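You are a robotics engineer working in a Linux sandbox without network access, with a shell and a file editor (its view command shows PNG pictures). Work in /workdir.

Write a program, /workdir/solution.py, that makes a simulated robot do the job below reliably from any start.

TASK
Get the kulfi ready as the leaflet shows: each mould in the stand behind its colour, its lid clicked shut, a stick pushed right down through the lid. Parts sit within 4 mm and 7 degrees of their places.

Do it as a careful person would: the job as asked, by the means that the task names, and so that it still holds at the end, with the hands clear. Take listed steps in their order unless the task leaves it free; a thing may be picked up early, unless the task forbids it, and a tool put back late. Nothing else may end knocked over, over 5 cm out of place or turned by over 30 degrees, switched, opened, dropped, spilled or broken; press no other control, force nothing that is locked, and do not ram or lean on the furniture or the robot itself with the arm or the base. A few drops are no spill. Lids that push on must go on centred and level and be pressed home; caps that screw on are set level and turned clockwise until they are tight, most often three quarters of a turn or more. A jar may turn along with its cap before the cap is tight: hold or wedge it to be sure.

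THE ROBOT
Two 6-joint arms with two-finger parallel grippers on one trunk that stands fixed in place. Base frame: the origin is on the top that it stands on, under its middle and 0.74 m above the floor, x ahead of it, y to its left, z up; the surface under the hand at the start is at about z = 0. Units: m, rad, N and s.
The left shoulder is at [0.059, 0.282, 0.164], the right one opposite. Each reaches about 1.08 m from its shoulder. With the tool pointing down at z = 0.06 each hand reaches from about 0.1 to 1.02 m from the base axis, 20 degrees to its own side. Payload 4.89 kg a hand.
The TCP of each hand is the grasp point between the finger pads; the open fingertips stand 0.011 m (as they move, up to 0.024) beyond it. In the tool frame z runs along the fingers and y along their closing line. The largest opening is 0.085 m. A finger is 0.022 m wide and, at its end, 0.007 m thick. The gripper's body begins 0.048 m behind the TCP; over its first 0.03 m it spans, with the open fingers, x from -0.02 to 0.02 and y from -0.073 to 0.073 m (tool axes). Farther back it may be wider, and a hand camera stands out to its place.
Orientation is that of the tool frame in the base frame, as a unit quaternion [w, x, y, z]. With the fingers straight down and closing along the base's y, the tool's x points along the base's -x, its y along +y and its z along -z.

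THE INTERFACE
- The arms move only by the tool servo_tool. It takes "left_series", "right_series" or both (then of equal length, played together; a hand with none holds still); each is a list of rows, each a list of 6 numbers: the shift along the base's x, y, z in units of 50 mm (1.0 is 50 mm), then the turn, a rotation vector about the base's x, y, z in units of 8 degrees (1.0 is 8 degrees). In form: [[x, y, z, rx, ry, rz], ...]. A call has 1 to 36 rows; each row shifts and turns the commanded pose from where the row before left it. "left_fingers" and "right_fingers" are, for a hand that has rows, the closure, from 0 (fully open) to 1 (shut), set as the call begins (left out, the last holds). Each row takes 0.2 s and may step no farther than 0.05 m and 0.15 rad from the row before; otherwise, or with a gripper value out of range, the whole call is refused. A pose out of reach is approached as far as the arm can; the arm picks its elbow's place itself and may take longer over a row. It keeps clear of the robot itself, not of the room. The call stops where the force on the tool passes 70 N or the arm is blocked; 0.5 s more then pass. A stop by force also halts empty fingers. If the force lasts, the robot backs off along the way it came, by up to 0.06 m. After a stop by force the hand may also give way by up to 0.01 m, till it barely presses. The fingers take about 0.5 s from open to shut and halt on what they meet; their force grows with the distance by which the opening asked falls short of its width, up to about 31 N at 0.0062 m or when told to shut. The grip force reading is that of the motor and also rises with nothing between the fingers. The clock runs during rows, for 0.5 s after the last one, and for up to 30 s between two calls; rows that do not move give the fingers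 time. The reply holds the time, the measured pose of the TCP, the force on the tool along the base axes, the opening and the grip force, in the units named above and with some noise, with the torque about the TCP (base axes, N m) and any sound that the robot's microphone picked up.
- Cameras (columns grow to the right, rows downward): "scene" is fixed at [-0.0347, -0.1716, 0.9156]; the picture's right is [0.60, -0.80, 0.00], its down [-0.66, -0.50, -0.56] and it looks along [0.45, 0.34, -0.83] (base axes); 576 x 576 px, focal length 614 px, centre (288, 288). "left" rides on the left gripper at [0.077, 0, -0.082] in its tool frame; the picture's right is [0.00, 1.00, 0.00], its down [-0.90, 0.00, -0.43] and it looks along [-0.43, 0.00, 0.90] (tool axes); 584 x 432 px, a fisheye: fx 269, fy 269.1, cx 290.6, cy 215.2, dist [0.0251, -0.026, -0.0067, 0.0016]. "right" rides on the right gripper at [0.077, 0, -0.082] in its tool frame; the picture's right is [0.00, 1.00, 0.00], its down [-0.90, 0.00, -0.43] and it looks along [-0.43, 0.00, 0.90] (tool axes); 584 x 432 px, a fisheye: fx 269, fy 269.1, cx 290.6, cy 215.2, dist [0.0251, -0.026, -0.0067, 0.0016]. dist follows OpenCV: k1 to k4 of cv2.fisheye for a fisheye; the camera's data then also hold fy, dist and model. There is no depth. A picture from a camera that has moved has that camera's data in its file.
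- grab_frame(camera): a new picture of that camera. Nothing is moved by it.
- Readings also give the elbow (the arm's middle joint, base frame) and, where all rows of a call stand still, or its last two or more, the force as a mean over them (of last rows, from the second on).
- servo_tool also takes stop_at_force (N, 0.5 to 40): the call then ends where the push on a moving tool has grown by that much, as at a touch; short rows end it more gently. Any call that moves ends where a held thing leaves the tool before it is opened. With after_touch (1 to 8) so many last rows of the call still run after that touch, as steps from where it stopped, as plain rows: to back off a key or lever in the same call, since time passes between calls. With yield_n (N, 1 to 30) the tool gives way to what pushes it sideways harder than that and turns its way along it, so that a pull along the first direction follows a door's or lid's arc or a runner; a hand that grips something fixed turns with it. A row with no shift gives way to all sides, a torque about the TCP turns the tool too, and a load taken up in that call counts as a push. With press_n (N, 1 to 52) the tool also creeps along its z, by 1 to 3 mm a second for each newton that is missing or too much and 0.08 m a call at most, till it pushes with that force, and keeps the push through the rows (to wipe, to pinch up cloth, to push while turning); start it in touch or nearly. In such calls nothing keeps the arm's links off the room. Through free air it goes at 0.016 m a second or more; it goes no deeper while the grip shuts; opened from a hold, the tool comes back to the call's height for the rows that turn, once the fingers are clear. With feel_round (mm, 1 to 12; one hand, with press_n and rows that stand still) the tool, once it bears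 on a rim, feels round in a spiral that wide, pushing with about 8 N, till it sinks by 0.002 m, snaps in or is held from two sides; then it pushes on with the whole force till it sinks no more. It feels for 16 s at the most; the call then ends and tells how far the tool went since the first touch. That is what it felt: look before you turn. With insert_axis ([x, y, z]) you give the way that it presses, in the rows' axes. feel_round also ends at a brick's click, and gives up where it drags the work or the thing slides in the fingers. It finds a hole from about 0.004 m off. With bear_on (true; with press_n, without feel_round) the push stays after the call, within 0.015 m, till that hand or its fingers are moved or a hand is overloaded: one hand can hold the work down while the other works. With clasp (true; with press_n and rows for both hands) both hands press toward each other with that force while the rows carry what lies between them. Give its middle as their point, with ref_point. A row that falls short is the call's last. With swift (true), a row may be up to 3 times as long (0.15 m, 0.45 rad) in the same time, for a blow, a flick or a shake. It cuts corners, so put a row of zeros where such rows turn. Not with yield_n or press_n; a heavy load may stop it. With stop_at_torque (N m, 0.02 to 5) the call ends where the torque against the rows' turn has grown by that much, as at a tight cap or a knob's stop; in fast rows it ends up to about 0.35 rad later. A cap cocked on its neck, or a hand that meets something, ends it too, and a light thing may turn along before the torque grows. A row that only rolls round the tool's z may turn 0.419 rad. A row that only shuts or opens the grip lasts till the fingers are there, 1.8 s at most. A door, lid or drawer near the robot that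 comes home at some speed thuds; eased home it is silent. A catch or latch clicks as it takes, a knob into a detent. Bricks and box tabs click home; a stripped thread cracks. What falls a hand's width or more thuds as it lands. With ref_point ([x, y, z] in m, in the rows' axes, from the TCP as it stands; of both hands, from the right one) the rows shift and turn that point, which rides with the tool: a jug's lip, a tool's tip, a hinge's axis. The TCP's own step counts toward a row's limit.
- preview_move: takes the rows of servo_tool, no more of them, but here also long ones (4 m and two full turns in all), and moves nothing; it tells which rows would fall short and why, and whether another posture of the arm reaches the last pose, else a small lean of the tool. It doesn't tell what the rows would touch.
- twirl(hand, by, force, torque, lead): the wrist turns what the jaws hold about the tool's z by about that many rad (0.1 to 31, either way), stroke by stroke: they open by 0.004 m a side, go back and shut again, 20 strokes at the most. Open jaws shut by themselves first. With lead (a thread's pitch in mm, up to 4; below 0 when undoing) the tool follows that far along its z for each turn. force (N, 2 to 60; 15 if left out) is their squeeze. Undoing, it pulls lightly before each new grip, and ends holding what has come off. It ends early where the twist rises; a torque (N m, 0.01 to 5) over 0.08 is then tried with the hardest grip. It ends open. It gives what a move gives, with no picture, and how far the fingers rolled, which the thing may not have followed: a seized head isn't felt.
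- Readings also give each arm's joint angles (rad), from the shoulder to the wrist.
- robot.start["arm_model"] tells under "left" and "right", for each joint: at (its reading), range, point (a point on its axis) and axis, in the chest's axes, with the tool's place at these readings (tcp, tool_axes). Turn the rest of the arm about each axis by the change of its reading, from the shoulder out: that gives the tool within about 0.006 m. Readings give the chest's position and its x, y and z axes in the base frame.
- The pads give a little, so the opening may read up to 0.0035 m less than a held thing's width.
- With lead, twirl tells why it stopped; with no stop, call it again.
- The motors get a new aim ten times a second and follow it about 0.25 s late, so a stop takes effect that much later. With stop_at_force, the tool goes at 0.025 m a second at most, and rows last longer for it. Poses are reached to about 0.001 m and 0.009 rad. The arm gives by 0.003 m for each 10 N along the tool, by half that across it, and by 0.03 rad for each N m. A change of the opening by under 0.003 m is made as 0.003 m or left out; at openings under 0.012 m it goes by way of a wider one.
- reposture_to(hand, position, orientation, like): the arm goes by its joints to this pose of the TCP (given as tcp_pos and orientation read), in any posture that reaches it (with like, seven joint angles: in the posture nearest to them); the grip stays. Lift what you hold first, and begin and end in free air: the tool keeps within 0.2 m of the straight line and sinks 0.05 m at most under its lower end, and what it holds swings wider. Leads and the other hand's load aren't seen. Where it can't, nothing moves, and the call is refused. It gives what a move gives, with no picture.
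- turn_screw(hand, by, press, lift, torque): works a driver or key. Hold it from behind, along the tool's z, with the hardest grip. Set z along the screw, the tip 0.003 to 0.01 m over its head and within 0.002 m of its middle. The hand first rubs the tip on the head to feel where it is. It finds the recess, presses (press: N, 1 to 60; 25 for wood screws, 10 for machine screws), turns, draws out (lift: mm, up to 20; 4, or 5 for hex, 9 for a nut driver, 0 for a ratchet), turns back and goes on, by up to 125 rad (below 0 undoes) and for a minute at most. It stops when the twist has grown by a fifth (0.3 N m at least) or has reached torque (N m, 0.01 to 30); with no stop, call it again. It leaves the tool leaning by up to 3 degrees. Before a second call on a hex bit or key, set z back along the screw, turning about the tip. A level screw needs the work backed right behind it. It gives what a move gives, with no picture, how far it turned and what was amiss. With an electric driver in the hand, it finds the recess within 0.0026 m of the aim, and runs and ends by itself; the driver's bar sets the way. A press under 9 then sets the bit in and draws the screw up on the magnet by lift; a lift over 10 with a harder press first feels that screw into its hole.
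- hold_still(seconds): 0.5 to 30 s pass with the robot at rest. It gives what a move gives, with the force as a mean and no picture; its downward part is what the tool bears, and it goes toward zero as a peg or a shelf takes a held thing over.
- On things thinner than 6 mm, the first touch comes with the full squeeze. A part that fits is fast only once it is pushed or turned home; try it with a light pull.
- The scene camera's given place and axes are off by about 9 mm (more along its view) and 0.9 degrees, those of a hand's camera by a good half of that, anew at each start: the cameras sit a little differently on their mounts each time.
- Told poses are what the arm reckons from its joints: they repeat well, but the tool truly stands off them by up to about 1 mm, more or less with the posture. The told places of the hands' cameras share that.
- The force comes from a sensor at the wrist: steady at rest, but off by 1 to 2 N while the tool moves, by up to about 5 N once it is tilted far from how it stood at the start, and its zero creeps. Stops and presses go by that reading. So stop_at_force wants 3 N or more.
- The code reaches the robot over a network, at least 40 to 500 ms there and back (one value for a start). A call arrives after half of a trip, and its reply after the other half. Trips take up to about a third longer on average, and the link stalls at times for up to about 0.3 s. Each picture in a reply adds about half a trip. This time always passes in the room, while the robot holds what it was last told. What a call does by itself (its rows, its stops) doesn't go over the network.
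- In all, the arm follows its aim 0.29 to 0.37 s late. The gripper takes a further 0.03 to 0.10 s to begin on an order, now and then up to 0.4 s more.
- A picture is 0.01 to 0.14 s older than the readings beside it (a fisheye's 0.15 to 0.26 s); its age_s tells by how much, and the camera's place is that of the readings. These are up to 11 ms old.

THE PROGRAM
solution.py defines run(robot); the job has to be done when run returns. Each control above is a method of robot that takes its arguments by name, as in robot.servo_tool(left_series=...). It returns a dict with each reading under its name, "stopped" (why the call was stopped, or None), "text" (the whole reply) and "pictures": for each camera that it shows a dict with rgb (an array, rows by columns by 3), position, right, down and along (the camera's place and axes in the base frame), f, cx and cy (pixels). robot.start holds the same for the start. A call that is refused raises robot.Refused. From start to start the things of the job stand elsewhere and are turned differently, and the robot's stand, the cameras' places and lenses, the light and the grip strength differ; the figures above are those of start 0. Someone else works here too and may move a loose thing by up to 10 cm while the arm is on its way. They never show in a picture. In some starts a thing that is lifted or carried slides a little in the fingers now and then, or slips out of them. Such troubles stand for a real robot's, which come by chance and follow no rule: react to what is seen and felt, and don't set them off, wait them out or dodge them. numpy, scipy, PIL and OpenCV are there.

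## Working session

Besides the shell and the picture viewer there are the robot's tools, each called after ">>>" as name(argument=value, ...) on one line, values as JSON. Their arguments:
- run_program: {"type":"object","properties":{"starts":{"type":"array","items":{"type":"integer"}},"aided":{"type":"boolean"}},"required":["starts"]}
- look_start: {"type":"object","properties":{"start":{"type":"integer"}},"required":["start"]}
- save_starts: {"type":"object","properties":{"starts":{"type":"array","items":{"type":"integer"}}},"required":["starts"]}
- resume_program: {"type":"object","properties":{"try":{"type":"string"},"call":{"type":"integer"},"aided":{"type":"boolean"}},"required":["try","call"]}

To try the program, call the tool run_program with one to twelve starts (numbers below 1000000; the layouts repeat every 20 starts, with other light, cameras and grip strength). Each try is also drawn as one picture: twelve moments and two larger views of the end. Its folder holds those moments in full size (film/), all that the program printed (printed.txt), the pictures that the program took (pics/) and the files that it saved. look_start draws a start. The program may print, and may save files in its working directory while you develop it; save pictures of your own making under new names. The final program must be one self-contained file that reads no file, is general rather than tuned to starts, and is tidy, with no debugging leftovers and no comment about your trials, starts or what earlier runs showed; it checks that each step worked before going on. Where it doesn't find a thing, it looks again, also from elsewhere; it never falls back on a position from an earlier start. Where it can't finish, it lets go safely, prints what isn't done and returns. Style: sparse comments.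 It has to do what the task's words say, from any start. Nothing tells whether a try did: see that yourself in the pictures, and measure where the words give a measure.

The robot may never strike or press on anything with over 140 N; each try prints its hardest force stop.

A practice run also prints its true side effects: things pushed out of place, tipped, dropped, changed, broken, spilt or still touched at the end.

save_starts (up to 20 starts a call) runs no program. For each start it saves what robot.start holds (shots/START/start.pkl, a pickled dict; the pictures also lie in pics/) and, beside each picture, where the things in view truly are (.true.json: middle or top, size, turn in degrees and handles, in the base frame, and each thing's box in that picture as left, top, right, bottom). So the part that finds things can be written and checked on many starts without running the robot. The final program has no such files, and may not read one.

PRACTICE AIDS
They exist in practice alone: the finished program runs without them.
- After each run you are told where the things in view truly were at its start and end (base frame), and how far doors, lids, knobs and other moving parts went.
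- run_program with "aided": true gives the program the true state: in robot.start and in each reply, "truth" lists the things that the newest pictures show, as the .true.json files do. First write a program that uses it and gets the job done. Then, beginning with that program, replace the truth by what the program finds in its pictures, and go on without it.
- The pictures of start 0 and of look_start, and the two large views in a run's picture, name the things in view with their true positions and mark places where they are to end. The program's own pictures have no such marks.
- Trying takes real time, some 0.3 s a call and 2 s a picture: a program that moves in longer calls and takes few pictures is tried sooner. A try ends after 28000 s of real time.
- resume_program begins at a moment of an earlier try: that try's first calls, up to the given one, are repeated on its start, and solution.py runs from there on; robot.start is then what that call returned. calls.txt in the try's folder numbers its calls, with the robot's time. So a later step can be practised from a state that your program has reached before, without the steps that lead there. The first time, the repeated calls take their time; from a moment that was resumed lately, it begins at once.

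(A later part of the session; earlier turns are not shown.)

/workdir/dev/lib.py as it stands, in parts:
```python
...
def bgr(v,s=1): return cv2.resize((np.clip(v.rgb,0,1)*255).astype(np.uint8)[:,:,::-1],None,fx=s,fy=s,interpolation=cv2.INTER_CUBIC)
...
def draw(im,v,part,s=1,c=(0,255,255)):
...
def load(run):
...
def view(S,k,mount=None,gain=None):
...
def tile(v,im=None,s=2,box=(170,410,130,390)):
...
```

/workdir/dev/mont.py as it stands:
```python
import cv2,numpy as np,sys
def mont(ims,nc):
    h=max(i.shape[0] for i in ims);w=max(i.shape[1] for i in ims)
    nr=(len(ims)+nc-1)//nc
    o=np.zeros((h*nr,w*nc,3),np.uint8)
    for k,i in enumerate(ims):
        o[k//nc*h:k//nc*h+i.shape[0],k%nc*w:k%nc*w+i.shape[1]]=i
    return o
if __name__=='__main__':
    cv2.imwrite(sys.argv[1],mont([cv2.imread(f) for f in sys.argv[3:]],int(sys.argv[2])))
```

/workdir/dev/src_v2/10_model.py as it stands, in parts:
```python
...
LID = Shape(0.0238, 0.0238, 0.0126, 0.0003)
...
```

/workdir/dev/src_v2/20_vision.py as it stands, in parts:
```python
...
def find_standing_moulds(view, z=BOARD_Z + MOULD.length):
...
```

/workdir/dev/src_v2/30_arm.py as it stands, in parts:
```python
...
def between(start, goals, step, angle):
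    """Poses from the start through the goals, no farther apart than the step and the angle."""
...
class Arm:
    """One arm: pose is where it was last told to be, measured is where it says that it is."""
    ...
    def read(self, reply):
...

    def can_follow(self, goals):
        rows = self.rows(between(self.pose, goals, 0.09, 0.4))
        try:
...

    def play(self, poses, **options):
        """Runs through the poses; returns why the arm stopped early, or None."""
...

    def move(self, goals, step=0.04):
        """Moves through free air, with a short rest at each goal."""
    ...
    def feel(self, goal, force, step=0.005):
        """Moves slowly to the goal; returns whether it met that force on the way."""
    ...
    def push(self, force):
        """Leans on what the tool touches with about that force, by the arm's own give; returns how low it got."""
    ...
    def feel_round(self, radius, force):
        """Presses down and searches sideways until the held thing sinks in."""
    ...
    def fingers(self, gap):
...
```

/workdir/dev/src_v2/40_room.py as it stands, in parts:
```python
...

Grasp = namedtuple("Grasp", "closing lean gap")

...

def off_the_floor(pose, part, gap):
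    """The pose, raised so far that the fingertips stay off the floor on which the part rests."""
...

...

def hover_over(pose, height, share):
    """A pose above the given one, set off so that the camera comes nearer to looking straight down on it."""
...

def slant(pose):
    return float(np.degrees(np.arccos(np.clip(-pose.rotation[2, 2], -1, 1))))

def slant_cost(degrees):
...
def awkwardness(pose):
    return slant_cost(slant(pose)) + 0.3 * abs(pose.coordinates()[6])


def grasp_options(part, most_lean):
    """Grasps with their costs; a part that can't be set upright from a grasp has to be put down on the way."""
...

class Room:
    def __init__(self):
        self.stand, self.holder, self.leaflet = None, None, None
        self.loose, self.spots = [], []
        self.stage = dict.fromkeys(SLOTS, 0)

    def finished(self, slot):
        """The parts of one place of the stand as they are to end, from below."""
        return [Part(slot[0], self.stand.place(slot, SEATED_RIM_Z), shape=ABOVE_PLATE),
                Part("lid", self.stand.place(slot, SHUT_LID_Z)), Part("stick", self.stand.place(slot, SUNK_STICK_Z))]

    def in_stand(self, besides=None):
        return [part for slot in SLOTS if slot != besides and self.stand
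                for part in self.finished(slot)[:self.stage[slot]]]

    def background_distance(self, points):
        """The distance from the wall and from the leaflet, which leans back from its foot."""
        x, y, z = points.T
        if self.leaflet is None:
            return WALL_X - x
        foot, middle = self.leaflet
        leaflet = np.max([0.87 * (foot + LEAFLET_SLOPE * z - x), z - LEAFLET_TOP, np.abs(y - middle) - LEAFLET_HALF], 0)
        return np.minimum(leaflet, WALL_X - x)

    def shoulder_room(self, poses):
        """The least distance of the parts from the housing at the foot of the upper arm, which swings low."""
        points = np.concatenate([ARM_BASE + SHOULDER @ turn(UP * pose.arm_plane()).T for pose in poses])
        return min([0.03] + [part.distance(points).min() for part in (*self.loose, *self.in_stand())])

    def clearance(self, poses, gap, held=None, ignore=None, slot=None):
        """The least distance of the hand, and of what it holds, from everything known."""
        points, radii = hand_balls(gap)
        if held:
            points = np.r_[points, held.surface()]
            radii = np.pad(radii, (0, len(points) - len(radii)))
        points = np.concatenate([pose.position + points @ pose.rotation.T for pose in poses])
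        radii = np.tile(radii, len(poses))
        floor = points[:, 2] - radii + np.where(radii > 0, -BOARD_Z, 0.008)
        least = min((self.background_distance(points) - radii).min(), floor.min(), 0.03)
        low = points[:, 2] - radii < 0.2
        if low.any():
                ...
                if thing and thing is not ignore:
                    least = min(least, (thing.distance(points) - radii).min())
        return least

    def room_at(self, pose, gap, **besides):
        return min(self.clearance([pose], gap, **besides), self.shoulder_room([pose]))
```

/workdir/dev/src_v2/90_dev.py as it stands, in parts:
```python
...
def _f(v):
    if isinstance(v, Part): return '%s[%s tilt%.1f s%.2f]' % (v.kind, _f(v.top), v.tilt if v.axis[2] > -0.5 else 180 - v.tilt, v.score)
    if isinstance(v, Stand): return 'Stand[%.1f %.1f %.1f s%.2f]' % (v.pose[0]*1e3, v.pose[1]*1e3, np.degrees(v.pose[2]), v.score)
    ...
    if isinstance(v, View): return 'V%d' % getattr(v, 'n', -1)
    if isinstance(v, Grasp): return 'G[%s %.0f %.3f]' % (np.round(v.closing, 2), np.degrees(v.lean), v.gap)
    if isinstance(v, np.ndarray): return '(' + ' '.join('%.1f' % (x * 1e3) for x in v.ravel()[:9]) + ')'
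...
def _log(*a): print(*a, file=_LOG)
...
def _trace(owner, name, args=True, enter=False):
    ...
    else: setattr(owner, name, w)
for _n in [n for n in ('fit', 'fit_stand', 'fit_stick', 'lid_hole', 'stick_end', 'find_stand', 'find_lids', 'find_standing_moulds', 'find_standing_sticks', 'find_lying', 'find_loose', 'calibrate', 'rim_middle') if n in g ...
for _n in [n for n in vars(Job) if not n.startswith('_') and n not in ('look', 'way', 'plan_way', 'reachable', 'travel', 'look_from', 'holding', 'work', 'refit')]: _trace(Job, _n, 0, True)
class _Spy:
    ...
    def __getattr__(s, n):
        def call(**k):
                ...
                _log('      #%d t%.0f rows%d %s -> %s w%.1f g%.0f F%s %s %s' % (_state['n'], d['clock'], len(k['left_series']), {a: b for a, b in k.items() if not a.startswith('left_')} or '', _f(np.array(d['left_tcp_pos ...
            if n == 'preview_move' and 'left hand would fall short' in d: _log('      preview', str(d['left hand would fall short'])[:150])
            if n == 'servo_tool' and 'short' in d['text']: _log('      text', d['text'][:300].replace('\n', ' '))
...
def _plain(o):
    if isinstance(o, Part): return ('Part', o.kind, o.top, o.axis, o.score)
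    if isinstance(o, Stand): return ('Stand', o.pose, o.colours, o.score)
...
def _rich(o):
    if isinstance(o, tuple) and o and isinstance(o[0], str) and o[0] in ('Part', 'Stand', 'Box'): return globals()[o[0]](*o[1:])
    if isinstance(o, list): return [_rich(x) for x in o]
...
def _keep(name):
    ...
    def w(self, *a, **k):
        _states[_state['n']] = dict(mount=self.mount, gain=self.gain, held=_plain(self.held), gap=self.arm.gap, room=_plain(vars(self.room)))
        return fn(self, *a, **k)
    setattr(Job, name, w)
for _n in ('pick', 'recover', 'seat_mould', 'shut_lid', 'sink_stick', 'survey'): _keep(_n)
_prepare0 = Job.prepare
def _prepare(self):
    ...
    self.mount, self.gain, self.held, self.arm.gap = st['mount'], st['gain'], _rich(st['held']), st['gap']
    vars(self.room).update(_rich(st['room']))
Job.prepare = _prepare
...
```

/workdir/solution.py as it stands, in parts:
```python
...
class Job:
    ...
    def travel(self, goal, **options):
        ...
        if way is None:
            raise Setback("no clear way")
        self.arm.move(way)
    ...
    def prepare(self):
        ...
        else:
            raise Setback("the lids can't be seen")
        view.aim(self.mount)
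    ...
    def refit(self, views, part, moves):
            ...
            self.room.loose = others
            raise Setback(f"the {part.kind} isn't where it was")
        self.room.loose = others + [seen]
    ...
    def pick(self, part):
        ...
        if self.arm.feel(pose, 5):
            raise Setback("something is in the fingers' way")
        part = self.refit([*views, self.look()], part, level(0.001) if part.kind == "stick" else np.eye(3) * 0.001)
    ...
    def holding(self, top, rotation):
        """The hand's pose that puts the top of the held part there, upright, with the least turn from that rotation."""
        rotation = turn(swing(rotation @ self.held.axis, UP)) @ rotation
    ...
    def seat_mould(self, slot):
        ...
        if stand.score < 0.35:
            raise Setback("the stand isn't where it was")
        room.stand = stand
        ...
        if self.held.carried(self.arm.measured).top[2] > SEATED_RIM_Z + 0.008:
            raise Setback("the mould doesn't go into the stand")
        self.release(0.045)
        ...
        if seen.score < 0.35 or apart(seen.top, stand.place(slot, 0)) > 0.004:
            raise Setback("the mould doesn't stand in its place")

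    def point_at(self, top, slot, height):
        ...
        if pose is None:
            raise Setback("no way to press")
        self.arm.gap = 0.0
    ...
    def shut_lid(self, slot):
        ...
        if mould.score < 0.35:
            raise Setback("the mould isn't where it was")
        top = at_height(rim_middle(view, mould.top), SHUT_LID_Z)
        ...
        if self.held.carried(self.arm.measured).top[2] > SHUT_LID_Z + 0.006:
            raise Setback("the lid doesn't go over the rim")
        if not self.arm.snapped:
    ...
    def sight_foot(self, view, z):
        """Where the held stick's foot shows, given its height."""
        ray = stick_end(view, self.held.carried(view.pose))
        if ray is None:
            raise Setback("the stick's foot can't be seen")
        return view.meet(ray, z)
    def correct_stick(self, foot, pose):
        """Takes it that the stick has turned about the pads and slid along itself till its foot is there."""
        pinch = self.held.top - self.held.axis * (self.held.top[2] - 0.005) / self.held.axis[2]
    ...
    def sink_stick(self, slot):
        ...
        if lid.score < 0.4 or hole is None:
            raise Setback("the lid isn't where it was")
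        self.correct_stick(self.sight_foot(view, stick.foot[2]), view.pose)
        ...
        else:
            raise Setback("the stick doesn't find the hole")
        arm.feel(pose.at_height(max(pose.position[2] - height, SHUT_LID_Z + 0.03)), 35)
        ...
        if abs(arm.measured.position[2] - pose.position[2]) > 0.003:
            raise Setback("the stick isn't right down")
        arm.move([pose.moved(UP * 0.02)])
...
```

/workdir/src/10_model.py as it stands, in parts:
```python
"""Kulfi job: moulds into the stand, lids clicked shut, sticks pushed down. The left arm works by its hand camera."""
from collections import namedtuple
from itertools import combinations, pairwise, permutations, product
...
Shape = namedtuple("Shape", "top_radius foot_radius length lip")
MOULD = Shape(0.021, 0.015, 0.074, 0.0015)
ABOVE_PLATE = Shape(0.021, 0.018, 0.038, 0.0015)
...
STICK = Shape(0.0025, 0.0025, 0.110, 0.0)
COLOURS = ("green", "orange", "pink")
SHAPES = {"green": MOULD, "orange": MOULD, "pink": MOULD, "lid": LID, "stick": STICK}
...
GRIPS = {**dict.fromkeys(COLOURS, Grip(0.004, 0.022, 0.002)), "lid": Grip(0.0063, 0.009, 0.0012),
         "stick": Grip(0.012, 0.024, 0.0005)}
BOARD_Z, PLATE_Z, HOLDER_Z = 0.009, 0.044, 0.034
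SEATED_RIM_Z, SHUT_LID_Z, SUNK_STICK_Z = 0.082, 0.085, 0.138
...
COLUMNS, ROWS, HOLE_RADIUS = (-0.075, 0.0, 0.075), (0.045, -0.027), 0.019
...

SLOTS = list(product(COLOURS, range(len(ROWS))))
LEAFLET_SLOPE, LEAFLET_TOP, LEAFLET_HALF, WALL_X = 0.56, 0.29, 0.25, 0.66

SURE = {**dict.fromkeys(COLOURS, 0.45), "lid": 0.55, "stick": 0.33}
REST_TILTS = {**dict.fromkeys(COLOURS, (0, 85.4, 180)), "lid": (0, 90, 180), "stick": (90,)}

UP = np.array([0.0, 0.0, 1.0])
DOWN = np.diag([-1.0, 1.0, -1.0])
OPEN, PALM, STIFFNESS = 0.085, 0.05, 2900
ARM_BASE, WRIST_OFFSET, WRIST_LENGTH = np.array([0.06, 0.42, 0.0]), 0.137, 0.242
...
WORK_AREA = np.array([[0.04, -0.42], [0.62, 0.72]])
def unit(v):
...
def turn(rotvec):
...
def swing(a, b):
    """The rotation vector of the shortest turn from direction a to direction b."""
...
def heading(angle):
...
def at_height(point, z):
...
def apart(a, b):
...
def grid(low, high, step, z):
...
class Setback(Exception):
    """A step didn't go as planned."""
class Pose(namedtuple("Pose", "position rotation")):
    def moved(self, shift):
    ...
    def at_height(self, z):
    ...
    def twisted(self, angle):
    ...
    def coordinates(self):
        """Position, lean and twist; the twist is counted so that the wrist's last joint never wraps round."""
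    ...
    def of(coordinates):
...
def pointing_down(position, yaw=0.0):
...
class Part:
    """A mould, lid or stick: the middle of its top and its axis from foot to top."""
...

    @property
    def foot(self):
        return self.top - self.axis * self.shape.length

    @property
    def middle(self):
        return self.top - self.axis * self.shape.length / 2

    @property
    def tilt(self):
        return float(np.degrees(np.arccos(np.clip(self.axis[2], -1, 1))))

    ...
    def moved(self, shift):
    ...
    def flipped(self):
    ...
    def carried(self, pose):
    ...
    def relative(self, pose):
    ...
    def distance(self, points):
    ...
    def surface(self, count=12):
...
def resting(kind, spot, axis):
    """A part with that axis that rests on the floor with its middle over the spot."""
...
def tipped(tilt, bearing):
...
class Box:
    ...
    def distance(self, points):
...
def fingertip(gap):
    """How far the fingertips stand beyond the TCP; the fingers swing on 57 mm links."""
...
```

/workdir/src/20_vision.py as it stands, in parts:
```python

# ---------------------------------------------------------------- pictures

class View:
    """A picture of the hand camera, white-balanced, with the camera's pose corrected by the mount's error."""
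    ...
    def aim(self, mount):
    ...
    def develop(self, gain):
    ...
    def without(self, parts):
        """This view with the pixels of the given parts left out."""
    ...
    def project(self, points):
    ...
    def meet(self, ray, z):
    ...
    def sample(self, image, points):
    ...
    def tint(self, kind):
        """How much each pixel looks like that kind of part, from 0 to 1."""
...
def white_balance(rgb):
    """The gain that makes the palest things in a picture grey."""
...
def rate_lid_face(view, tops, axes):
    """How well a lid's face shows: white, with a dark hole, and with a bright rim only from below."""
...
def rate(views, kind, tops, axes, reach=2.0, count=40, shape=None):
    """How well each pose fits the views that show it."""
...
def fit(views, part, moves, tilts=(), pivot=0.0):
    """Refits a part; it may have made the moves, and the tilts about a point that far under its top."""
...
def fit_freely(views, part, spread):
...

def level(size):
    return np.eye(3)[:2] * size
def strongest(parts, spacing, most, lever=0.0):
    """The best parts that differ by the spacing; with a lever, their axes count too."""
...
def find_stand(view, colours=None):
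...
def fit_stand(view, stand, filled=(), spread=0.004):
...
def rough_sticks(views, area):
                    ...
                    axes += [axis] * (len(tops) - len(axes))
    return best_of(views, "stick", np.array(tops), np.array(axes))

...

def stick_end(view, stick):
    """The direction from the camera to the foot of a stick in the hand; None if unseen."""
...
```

View /workdir/dev/m1.png

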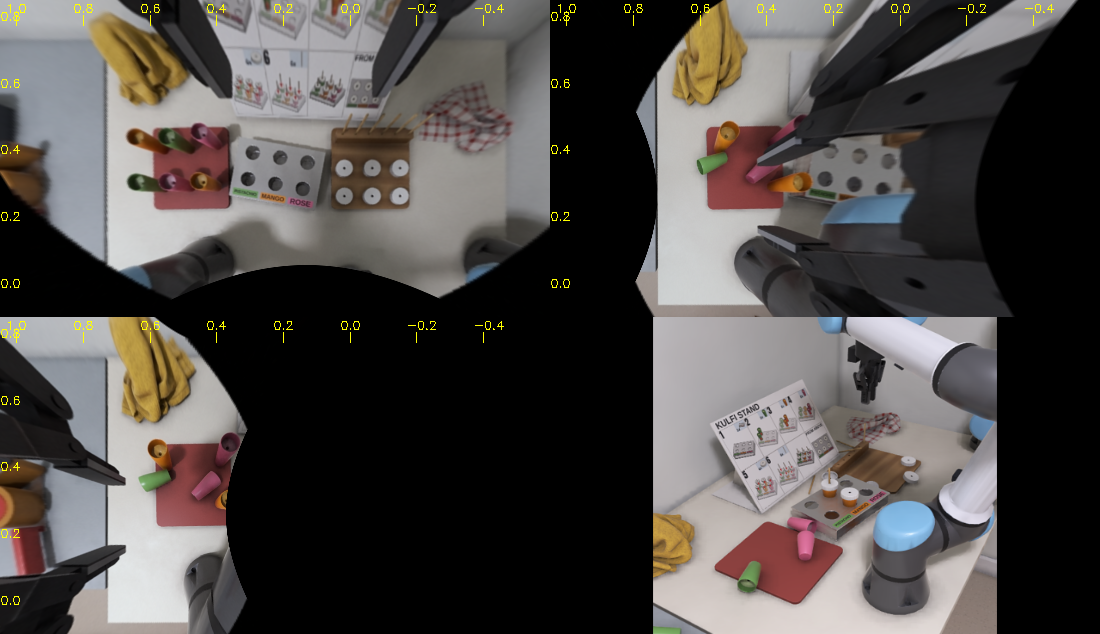

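```bash
cd /workdir; python3 - <<'E'
import json,glob
seen=set()
for s in (0,3,8):
  for f in glob.glob('shots/%d/pics/*.true.json'%s):
    d=json.load(open(f)); T=d if isinstance(d,list) else d.get('things',d)
    for t in T:
        if any(w in t['name'] for w in ('board','holder','leaflet','towel','block','rack')) and (s,t['name']) not in seen: seen.add((s,t['name'])); print(s,{k:v for k,v in t.items() if k not in ('box',)})
E
cat > dev/f6.py <<'E'
from lib import *
from collections import defaultdict
D=defaultdict(list)
for r in sorted(glob.glob('runs/01[03]_*')+glob.glob('runs/009_*')):
    S=load(r[5:])
    for k,d in enumerate(S):
        if d['held'] and d['held'][0]!='stick' and not S[k-1]['held'] and d['w']>0.01:
            v=view(S,k); p=v.held.carried(v.pose); x,y,z=v.pose.rotation.T
            s0=rate([v],p.kind,p.top[None],p.axis)[0]
            q=fit([v],p,[x*0.002,z*0.003],[y*0.08]+([x*0.06] if p.kind=='lid' else []),0.006)
            px=np.abs(v.project(q.surface())-v.project(p.surface())).mean()
            D[p.kind=='lid'].append((r[5:],k,s0,q.score,px,np.degrees(np.linalg.norm(swing(p.axis,q.axis))),(q.top-p.top)@x*1e3,(q.top-p.top)@z*1e3))
for k,L in D.items():
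    A=np.array([l[2:] for l in L]); print('lid' if k else 'mould',len(L)); print(np.percentile(A,[0,5,50,95,100],axis=0))
    for l in sorted(L,key=lambda l:-l[4])[:5]: print(l[:2],np.array(l[2:]))
E
python3 dev/f6.py
```

```text
mould 86
[[ 0.43  0.57  0.07  0.   -3.74 -2.4 ]
 [ 0.58  0.6   0.13  0.04 -0.99 -1.36]
 [ 0.63  0.65  0.31  0.26  0.23 -0.11]
 [ 0.72  0.72  1.34  2.24  1.45  1.32]
 [ 0.77  0.81  4.97  8.28  2.7   3.99]]
('010_start23', 27) [ 0.51  0.57  4.97  8.28  0.67 -0.43]
('010_start32', 30) [ 0.43  0.67  3.17  3.05  2.7  -1.12]
('010_start23', 17) [ 0.59  0.66  2.61  3.27 -3.74  3.99]
('010_start23', 13) [ 0.52  0.62  1.99  3.03  1.77 -2.4 ]
('010_start28', 13) [ 0.77  0.81  1.4   2.75  1.13 -0.57]
lid 82
[[ 0.22  0.33  0.29  0.21 -3.17 -9.36]
 [ 0.29  0.34  0.42  0.41 -1.71 -2.25]
 [ 0.36  0.39  0.95  3.15 -0.35  0.5 ]
 [ 0.45  0.48  2.58  6.93  0.7   2.49]
 [ 0.5   0.52  4.2   9.43  5.36  4.71]]
('010_start23', 44) [ 0.31  0.39  4.2   6.58  3.09 -7.11]
('010_start23', 34) [ 0.34  0.39  3.83  9.14 -3.17 -0.82]
('010_start23', 40) [ 0.22  0.38  3.32  6.66 -1.71 -1.12]
('010_start33', 36) [ 0.32  0.38  3.26  6.95  5.36 -9.36]
('013_start41', 36) [ 0.31  0.39  2.61  9.43 -0.92  4.71]
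```

```bash
cd /workdir; python3 - <<'E' && echo ok
import sys; sys.path.insert(0,'dev')
from lib import *
ims=[]
for r,k in (('010_start23',34),('010_start23',40),('010_start23',44),('010_start33',36),('013_start41',36),('010_start24',32),('010_start23',27),('010_start23',17)):
    S=load(r); v=view(S,k); 
    if not v.held: print('no',r,k); continue
    p=v.held.carried(v.pose); im=bgr(v,2.6); im=(im*(0.6+0.4*cv2.resize(v.free,im.shape[1::-1])[...,None])).astype(np.uint8); draw(im,v,p,2.6); ims.append(tile(v,im,2.6,(200,380,190,370)))
    if p.kind=='lid': print(r,k,rate_lid_face(v,p.top[None],p.axis[None]))
cv2.imwrite('dev/m1.png',mont(ims,4))
E
ls shots/0 shots/0/pics; python3 -c "
import json;d=json.load(open('/workdir/shots/0/pics/000_left.true.json'));print(str(d)[:300])"; grep -ho '"name": "[^"]*"' shots/*/pics/*.true.json | sort | uniq -c
```

```text
010_start23 34 [0.09]
010_start23 40 [0.09]
010_start23 44 [0.07]
010_start33 36 [0.06]
013_start41 36 [0.05]
no 010_start24 32
ok
shots/0:
pics
start.pkl

shots/0/pics:
000_left.json
000_left.png
000_left.true.json
000_right.json
000_right.png
000_right.true.json
000_scene.json
000_scene.png
000_scene.true.json
{'time_s': 0.0, 'things': [{'name': 'kulfi stand', 'centre': [0.317, 0.206, 0.022], 'size': [0.236, 0.16, 0.044], 'yaw': -100.0, 'tilt': 0, 'foot_top_z': [0.0, 0.044], 'box': [128, -67, 336, 66]}, {'name': 'green mould', 'centre': [0.398, 0.467, 0.046], 'size': [0.042, 0.042, 0.074], 'yaw': -89.0, '
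    360 "name": "bamboo stick"
    120 "name": "green mould"
     60 "name": "kulfi stand"
    180 "name": "mould lid"
    120 "name": "orange mould"
    120 "name": "pink mould"
```

View /workdir/dev/m1.png

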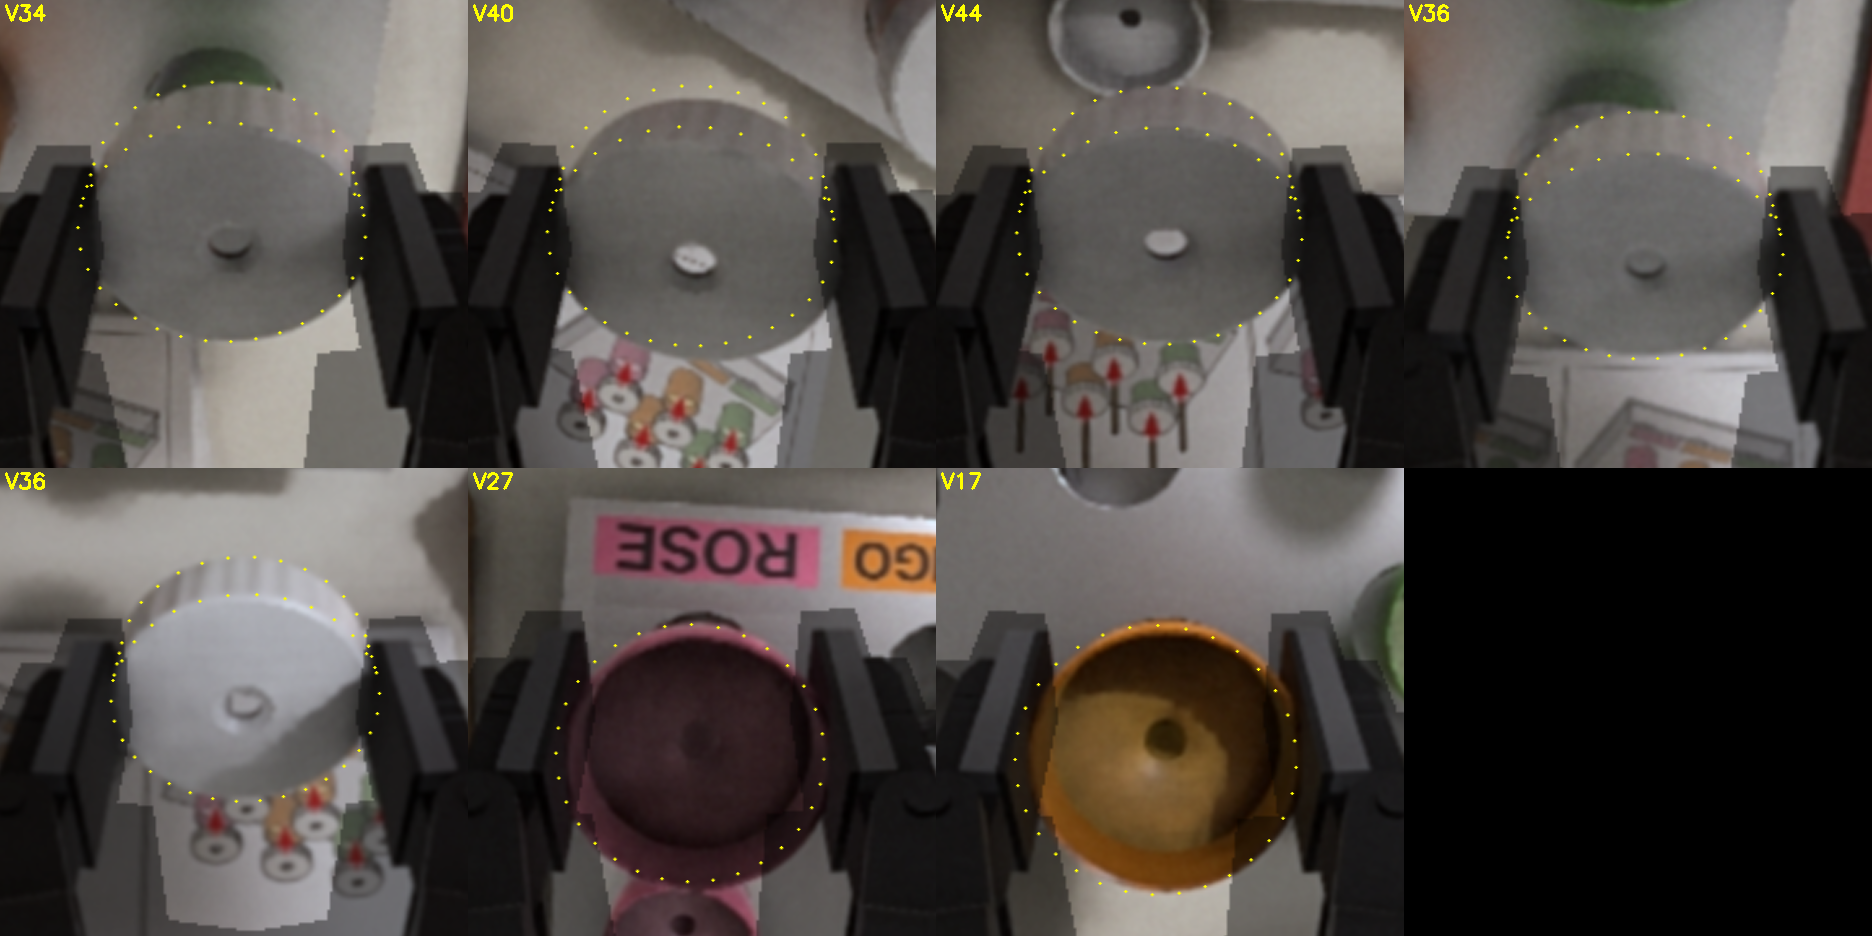

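```bash
cd /workdir; cat > dev/f6.py <<'E'
from lib import *
L=[]
for r in sorted(glob.glob('runs/01[03]_*')+glob.glob('runs/009_*')):
    S=load(r[5:])
    for k,d in enumerate(S):
        if d['held'] and d['held'][0]=='lid' and not S[k-1]['held'] and d['w']>0.01:
            v=view(S,k); p=v.held.carried(v.pose); x,y,z=v.pose.rotation.T
            p=Part('plain',p.top,p.axis,shape=LID)
            a=fit([v],p,[x*0.0002,z*0.0002]); a=max(a.score if np.linalg.norm(a.top-p.top)<0.0008 else 0,rate([v],p.kind,p.top[None],p.axis,shape=LID)[0])
            s0=rate([v],p.kind,p.top[None],p.axis,shape=LID)[0]
            q=fit([v],p,[x*0.002,z*0.002],[y*0.06,x*0.04],0.006)
            px=np.abs(v.project(q.surface())-v.project(p.surface())).mean()
            L.append((r[5:],k,s0,a,q.score,q.score-s0,q.score/s0,px))
A=np.array([l[2:] for l in L]); print(len(L)); print(np.percentile(A,[0,5,50,95,100],axis=0))
for l in sorted(L,key=lambda l:-l[5])[:8]: print(l[:2],np.array(l[2:]))
E
python3 dev/f6.py; grep -h -o "wood[a-z ]* middle[^;]*;\|[a-z]* chopping board middle[^;]*;" -r runs/*/printed.txt runs/*/*.txt 2>/dev/null | sort | uniq | head -5; python3 - <<'E'
import sys; sys.path.insert(0,'/workdir/dev')
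from lib import *
seen=set()
for r in ('010_start24','013_start41','009_start3'):
  for d in load(r):
    for t in d['truth'] or []:
        if not any(w in t['name'] for w in ('mould','stick','stand','shirt')) and t['name'] not in seen: seen.add(t['name']); print(r,str(t)[:200])
S=load('013_start41'); v=view(S,1)
for z in (0.009,0.034):
    xs=np.arange(0.19,0.49,0.001); P=np.c_[xs,0*xs-0.1,0*xs+z]; c=v.sample(v.rgb,P); g=np.linalg.norm(np.gradient(c,axis=0),axis=1); print(z,[(round(xs[i],3),round(g[i],3)) for i in range(1,len(g)-1) if g[i]>g[i-1] and g[i]>g[i+1] and g[i]>0.012])
for x,z in ((0.3,0.009),(0.42,0.034)):
    ys=np.arange(-0.22,0.1,0.001); P=np.c_[0*ys+x,ys,0*ys+z]; c=v.sample(v.rgb,P); g=np.linalg.norm(np.gradient(c,axis=0),axis=1); print(x,[(round(ys[i],3),round(g[i],3)) for i in range(1,len(g)-1) if g[i]>g[i-1] and g[i]>g[i+1] and g[i]>0.02])
E
```

```text
82
[[0.21 0.21 0.37 0.   1.   0.25]
 [0.38 0.38 0.43 0.01 1.02 0.37]
 [0.46 0.47 0.49 0.03 1.07 0.77]
 [0.54 0.54 0.57 0.07 1.17 1.36]
 [0.55 0.55 0.59 0.26 2.2  3.44]]
('010_start23', 40) [0.21 0.21 0.47 0.26 2.2  3.44]
('009_start16', 39) [0.48 0.48 0.57 0.09 1.19 0.96]
('009_start9', 36) [0.45 0.45 0.53 0.08 1.19 1.26]
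('009_start16', 45) [0.51 0.51 0.59 0.07 1.14 1.02]
('013_start40', 31) [0.4  0.41 0.47 0.07 1.17 0.71]
('010_start34', 48) [0.38 0.38 0.44 0.06 1.17 1.16]
('010_start39', 45) [0.44 0.47 0.5  0.06 1.14 1.38]
('009_start16', 48) [0.39 0.39 0.46 0.06 1.16 0.92]
0.009 [(np.float64(0.216), np.float32(0.019)), (np.float64(0.223), np.float32(0.028)), (np.float64(0.431), np.float32(0.035)), (np.float64(0.461), np.float32(0.094))]
0.034 [(np.float64(0.219), np.float32(0.022)), (np.float64(0.224), np.float32(0.028)), (np.float64(0.417), np.float32(0.034)), (np.float64(0.446), np.float32(0.093))]
0.3 [(np.float64(-0.183), np.float32(0.023)), (np.float64(-0.177), np.float32(0.021)), (np.float64(0.054), np.float32(0.027)), (np.float64(0.06), np.float32(0.036)), (np.float64(0.088), np.float32(0.037))]
0.42 [(np.float64(-0.218), np.float32(0.026)), (np.float64(-0.208), np.float32(0.031)), (np.float64(-0.168), np.float32(0.028)), (np.float64(0.09), np.float32(0.094))]
```

```bash
cd /workdir; python3 - <<'E'
s=open('src/20_vision.py').read()
s=s.replace('''def stick_end(view''','''def find_standing_moulds(view):
    points = grid(*WORK_AREA, 0.003, BOARD_Z + MOULD.length)
    moulds = []
    for kind in COLOURS:
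        tops = points[ring_mean(view.sample(view.tint(kind) * view.free, points), 0, 6) > 0.45]
        rough = best_of([view], kind, tops, np.tile(UP, (len(tops), 1)))
        moulds += strongest([fit([view], part, level(0.002)) for part in rough[:6]], 0.03, len(ROWS))
    return [mould for mould in moulds if mould.score > SURE[mould.kind]]


def settled(views, part):
    """The part exactly level on the table, a board or the plate, where the pictures allow that."""
    if part.kind == "stick" or 10 < part.tilt < 170:
        return part
    floor = min((0.0, BOARD_Z, PLATE_Z), key=lambda z: abs(z + part.shape.length / 2 - part.middle[2]))
    flat = fit(views, resting(part.kind, at_height(part.middle, floor), UP * np.sign(part.axis[2])), level(0.001))
    return flat if flat.score > part.score - 0.04 else part


def find_parts(views, area, kind, expected, possible):
    """The loose parts of one kind in any pose; expected ones are tried as well."""
    if kind in COLOURS:
        rough = rough_moulds(views, kind, area)[:12]
        rough += [part.flipped() for part in rough[:6]]
    elif kind == "lid":
        rough = rough_lids(views, area)
    else:
        rough, expected = rough_sticks(views, area), expected + find_standing_sticks(views, area)
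    level_ones = [fit(views, part, level(0.002)) for part in expected if part.is_level]
    others = [fit_freely(views, part, 0.003) for part in rough + [part for part in expected if not part.is_level]]
    found = []
    for part in sorted(level_ones + others, key=lambda p: -p.score - 0.08 * p.is_level):
        if (min(part.score, rate(views, kind, part.top[None], part.axis, shape=part.shape)[0]) > part.sure
                and possible(part) and all(other.distance(part.middle) > 0 for other in found)):
            found.append(part if part.is_level else settled(views, part))
            views = [view.without([part]) for view in views]
    return found


def stick_end(view''')
s=s.replace("    return best_of(views, \"stick\", np.array(tops), np.array(axes))","    return best_of(views, \"stick\", np.array(tops), np.array(axes))")
open('src/20_vision.py','w').write(s)

s=open('src/10_model.py').read()
s=s.replace('''SLOTS = list(product(COLOURS, range(len(ROWS))))
LEAFLET_SLOPE, LEAFLET_TOP, LEAFLET_HALF, WALL_X = 0.56, 0.29, 0.25, 0.66
''','''SLOTS = list(product(COLOURS, range(len(ROWS))))
EMPTY, MOULD_IN, LID_ON, LID_SHUT, STICK_IN, DONE = range(6)
LEAFLET_SLOPE, LEAFLET_TOP, LEAFLET_HALF, WALL_X, WALL_Y = 0.56, 0.29, 0.25, 0.68, -0.45
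''')
s=s.replace('''"stick": (90,)}''','''"stick": (90, 55)}''')
s=s.replace('''    @property
    def floor(self):''','''    @property
    def is_level(self):
        return abs(self.axis[2]) > 1 - 1e-8

    @property
    def sure(self):
        """The score from which it counts as seen; a lid on its edge shows no dark hole."""
        return SURE[self.kind] - 0.1 * (self.kind == "lid" and abs(self.axis[2]) < 0.5)

    @property
    def floor(self):''')
s=s.replace("OPEN, PALM, STIFFNESS = 0.085, 0.05, 2900","OPEN, STIFFNESS, MOST_SLANT = 0.085, 2900, 62")
s=s.replace("UP = np.array([0.0, 0.0, 1.0])","AHEAD, UP = np.array([1.0, 0.0, 0.0]), np.array([0.0, 0.0, 1.0])")
open('src/10_model.py','w').write(s)

s=open('src/30_arm.py').read()
a=s.index("    def can_follow"); b=s.index("    def play")
s=s[:a]+'''    def can_follow(self, goals, lead=()):
        """Whether the arm can run through the goals; it may fall short on the way that leads there."""
        skipped = len(between(self.pose, lead, 0.09, 0.4))
        rows = self.rows(between(self.pose, [*lead, *goals], 0.09, 0.4))
        try:
            reply = self.robot.preview_move(**{f"{self.side}_series": rows})
        except self.robot.Refused:
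            return False
        short = reply.get(f"{self.side} hand would fall short")
        return short is None or max(map(int, re.findall(r"\\d+", str(short).split("(")[0])), default=len(rows)) < skipped

'''+s[b:]
open('src/30_arm.py','w').write(s)
s=open('src/10_model.py').read()
s=s.replace("from collections import namedtuple","import re\nfrom collections import Counter, namedtuple")
open('src/10_model.py','w').write(s)

s=open('src/40_room.py').read()
s=s.replace('Grasp = namedtuple("Grasp", "closing lean gap")','Grasp = namedtuple("Grasp", "part rotation depth width gap")')
a=s.index("def off_the_floor"); b=s.index("def hover_over")
s=s[:a]+'''def off_the_floor(pose, part, width, gap):
    """The pose, raised so far that the fingertips stay off the floor on which the part rests."""
    across, closing, along = pose.rotation[2]
    lowest = pose.position[2] + along * fingertip(width) - 0.011 * abs(across) - gap / 2 * abs(closing)
    return pose.moved(UP * max(part.floor + GRIPS[part.kind].margin - lowest, 0))


def grasp_pose(grasp, part):
    """The hand's pose for a grasp, on the part as it was last seen."""
    rotation = turn(swing(grasp.part.axis, part.axis)) @ grasp.rotation
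    position = part.top - part.axis * grasp.depth - rotation[:, 2] * (fingertip(grasp.width) - GRIPS[part.kind].from_tip)
    return off_the_floor(Pose(position, rotation), part, grasp.width, grasp.gap)


def hand_axes(closing, along, lean):
    along = turn(closing * np.radians(lean)) @ along
    return np.array([np.cross(closing, along), closing, along]).T


'''+s[b:]
s=s.replace('''def slant(pose):
    return float(np.degrees(np.arccos(np.clip(-pose.rotation[2, 2], -1, 1))))''','''def slant(rotation):
    return float(np.degrees(np.arccos(np.clip(-rotation[2, 2], -1, 1))))''')
s=s.replace("slant_cost(slant(pose))","slant_cost(slant(pose.rotation))")
a=s.index("def grasp_options"); b=s.index("class Room")
s=s[:a]+'''def grasps_across(part, relay):
    """Grasps with the cost of what follows: a part that can't be set upright is put down on the way (relay)."""
    kind, length = part.kind, SHAPES[part.kind].length
    level_line = unit(np.cross(UP, part.axis)) if not part.is_level else np.array([0.0, 1.0, 0.0])
    depths = [GRIPS[kind].depth] + [length / 2] * (relay and kind != "lid" and part.tilt > 45)
    for spin, lean in product(range(0, 360, 15), range(-180, 1 if kind == "stick" else 180, 15)):
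        rotation = hand_axes(turn(part.axis * np.radians(spin)) @ level_line, -part.axis, lean)
        if slant(rotation) > MOST_SLANT or (abs(lean) > MOST_SLANT and not relay):
            continue
        onward = min(tilt / 30 + slant_cost(abs(abs(lean) - tilt)) for tilt in (0, 90, 180))
        for depth, play in product(depths, (0.02, 0.011)):
            width = 2 * np.interp(depth, [0.01, length], SHAPES[kind][:2])
            if abs(rotation[2, 1]) * (width + play) < 0.45 * width + 0.001:
                cost = onward + 0.6 * (play < 0.02) + 2 * (kind == "lid" and lean != 0) + 3 * (depth != depths[0])
                yield cost, Grasp(part, rotation, depth, width, width + play)


def grasp_options(part, relay):
    options = list(grasps_across(part, relay))
    if part.kind == "stick" and part.tilt > 45:
        options += grasps_across(part.flipped(), relay)
    if relay and part.kind in COLOURS and abs(part.axis[2]) < 0.4:
        down = unit(part.axis * part.axis[2] - UP)
        options += [(7, Grasp(part, hand_axes(sign * part.axis, down, lean), MOULD.length / 2, MOULD.length, OPEN))
                    for sign, lean in product((1, -1), range(-45, 46, 15))]
    for cost, grasp in options:
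        pose = grasp_pose(grasp, grasp.part)
        if part.distance(pose.position + PALM @ pose.rotation.T).min() > 0.002:
            yield cost + awkwardness(pose), grasp


def cheapest(options, clearance, possible, most=300):
    """Of (cost, option) pairs, the possible one with the least cost, counting a want of clearance as cost."""
    waiting = []
    for cost, option in [*sorted(options, key=lambda pair: pair[0]), (np.inf, None)]:
        waiting.sort(key=lambda pair: -pair[0])
        while waiting and waiting[-1][0] <= cost:
            best, most = waiting.pop()[1], most - 1
            if most < 0 or possible(best):
                return best if most >= 0 else None
        if option is not None and (room := clearance(option)) > 0.001:
            waiting.append((cost + 200 * max(0.008 - room, 0), option))
    return None


'''+s[b:]
s=s.replace('''Grasp = namedtuple("Grasp", "part rotation depth width gap")
''','''Grasp = namedtuple("Grasp", "part rotation depth width gap")
PALM = np.array([[-0.02, 0, -0.05], [0, 0, -0.05], [0.02, 0, -0.05], [0.03, 0, -0.07], [0.06, 0, -0.06]])
''')
a=s.index("class Room"); b=s.index("    def background_distance")
s=s[:a]+'''class Room:
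    def __init__(self):
        self.stand = self.holder = self.board = self.leaflet = None
        self.loose, self.spots = [], []
        self.stage = dict.fromkeys(SLOTS, EMPTY)

    def furnish(self, moulds, lids, sticks):
        """Places the lids' board, the sticks' holder and the leaflet by the parts, and notes free spots for later."""
        self.loose = moulds + lids + sticks
        middle = at_height(np.mean([lid.top for lid in lids], 0), 0.0)
        self.leaflet = (middle[0] + 0.168, self.stand.pose[1])
        if len(sticks) > 3:
            a, b = max(combinations([stick.top for stick in sticks], 2), key=lambda pair: apart(*pair))
            yaw = np.arctan2(a[0] - b[0], b[1] - a[1])
            back = heading(yaw) * np.sign(heading(yaw) @ (a - middle))
            self.holder = Box(*((a + b) / 2 + 0.003 * back)[:2], yaw, (0.014, 0.108), HOLDER_Z)
            self.board = Box(*((a + b) / 2 - 0.086 * back)[:2], yaw, (0.12, 0.12), BOARD_Z)
        for group in (moulds, lids):
            spots = {tuple(np.round((a.top + b.top)[:2] / 2, 2)) for a, b in product(group, group)}
            self.spots += [at_height(spot, BOARD_Z) for spot in sorted(spots)]

    def finished(self, slot):
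        """The parts of one place of the stand as they are to end, from below."""
        stick_z = SUNK_STICK_Z if self.stage[slot] != STICK_IN else SHUT_LID_Z + STICK.length
        return [Part(slot[0], self.stand.place(slot, SEATED_RIM_Z), shape=ABOVE_PLATE),
                Part("lid", self.stand.place(slot, SHUT_LID_Z)), Part("stick", self.stand.place(slot, stick_z))]

    def in_stand(self, besides=None):
        return [part for slot in SLOTS if slot != besides and self.stand
                for part in self.finished(slot)[:(0, 1, 2, 2, 3, 3)[self.stage[slot]]]]

    def wanted(self, slot):
        return (slot[0], "lid", "lid", "stick", "stick", None)[self.stage[slot]]

    def can_rest(self, part):
        """Whether a part could be there, without floating and without being sunk into something."""
        if part.is_level:
            return part.kind != "stick" or self.holder is None or self.holder.distance(part.foot) < 0.005
        on_stand = self.stand.distance(at_height(part.middle, PLATE_Z)) < 0.025
        sunk = self.stand.distance(part.middle) < -0.006 and part.tilt > 45
        return -0.006 < part.floor < (0.1 if on_stand else 0.04) and not sunk

'''+s[b:]
s=s.replace('''            return WALL_X - x
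''','''            return np.minimum(WALL_X - x, y - WALL_Y)
''').replace("return np.minimum(leaflet, WALL_X - x)","return np.min([leaflet, WALL_X - x, y - WALL_Y], 0)")
s=s.replace('''                    least = min(least, (thing.distance(points) - radii).min())
''','''                    least = min(least, (thing.distance(points) - radii).min())
            if self.board and (depth := (self.board.distance(points) - radii).min()) < -0.002:
                least = min(least, depth)
''')
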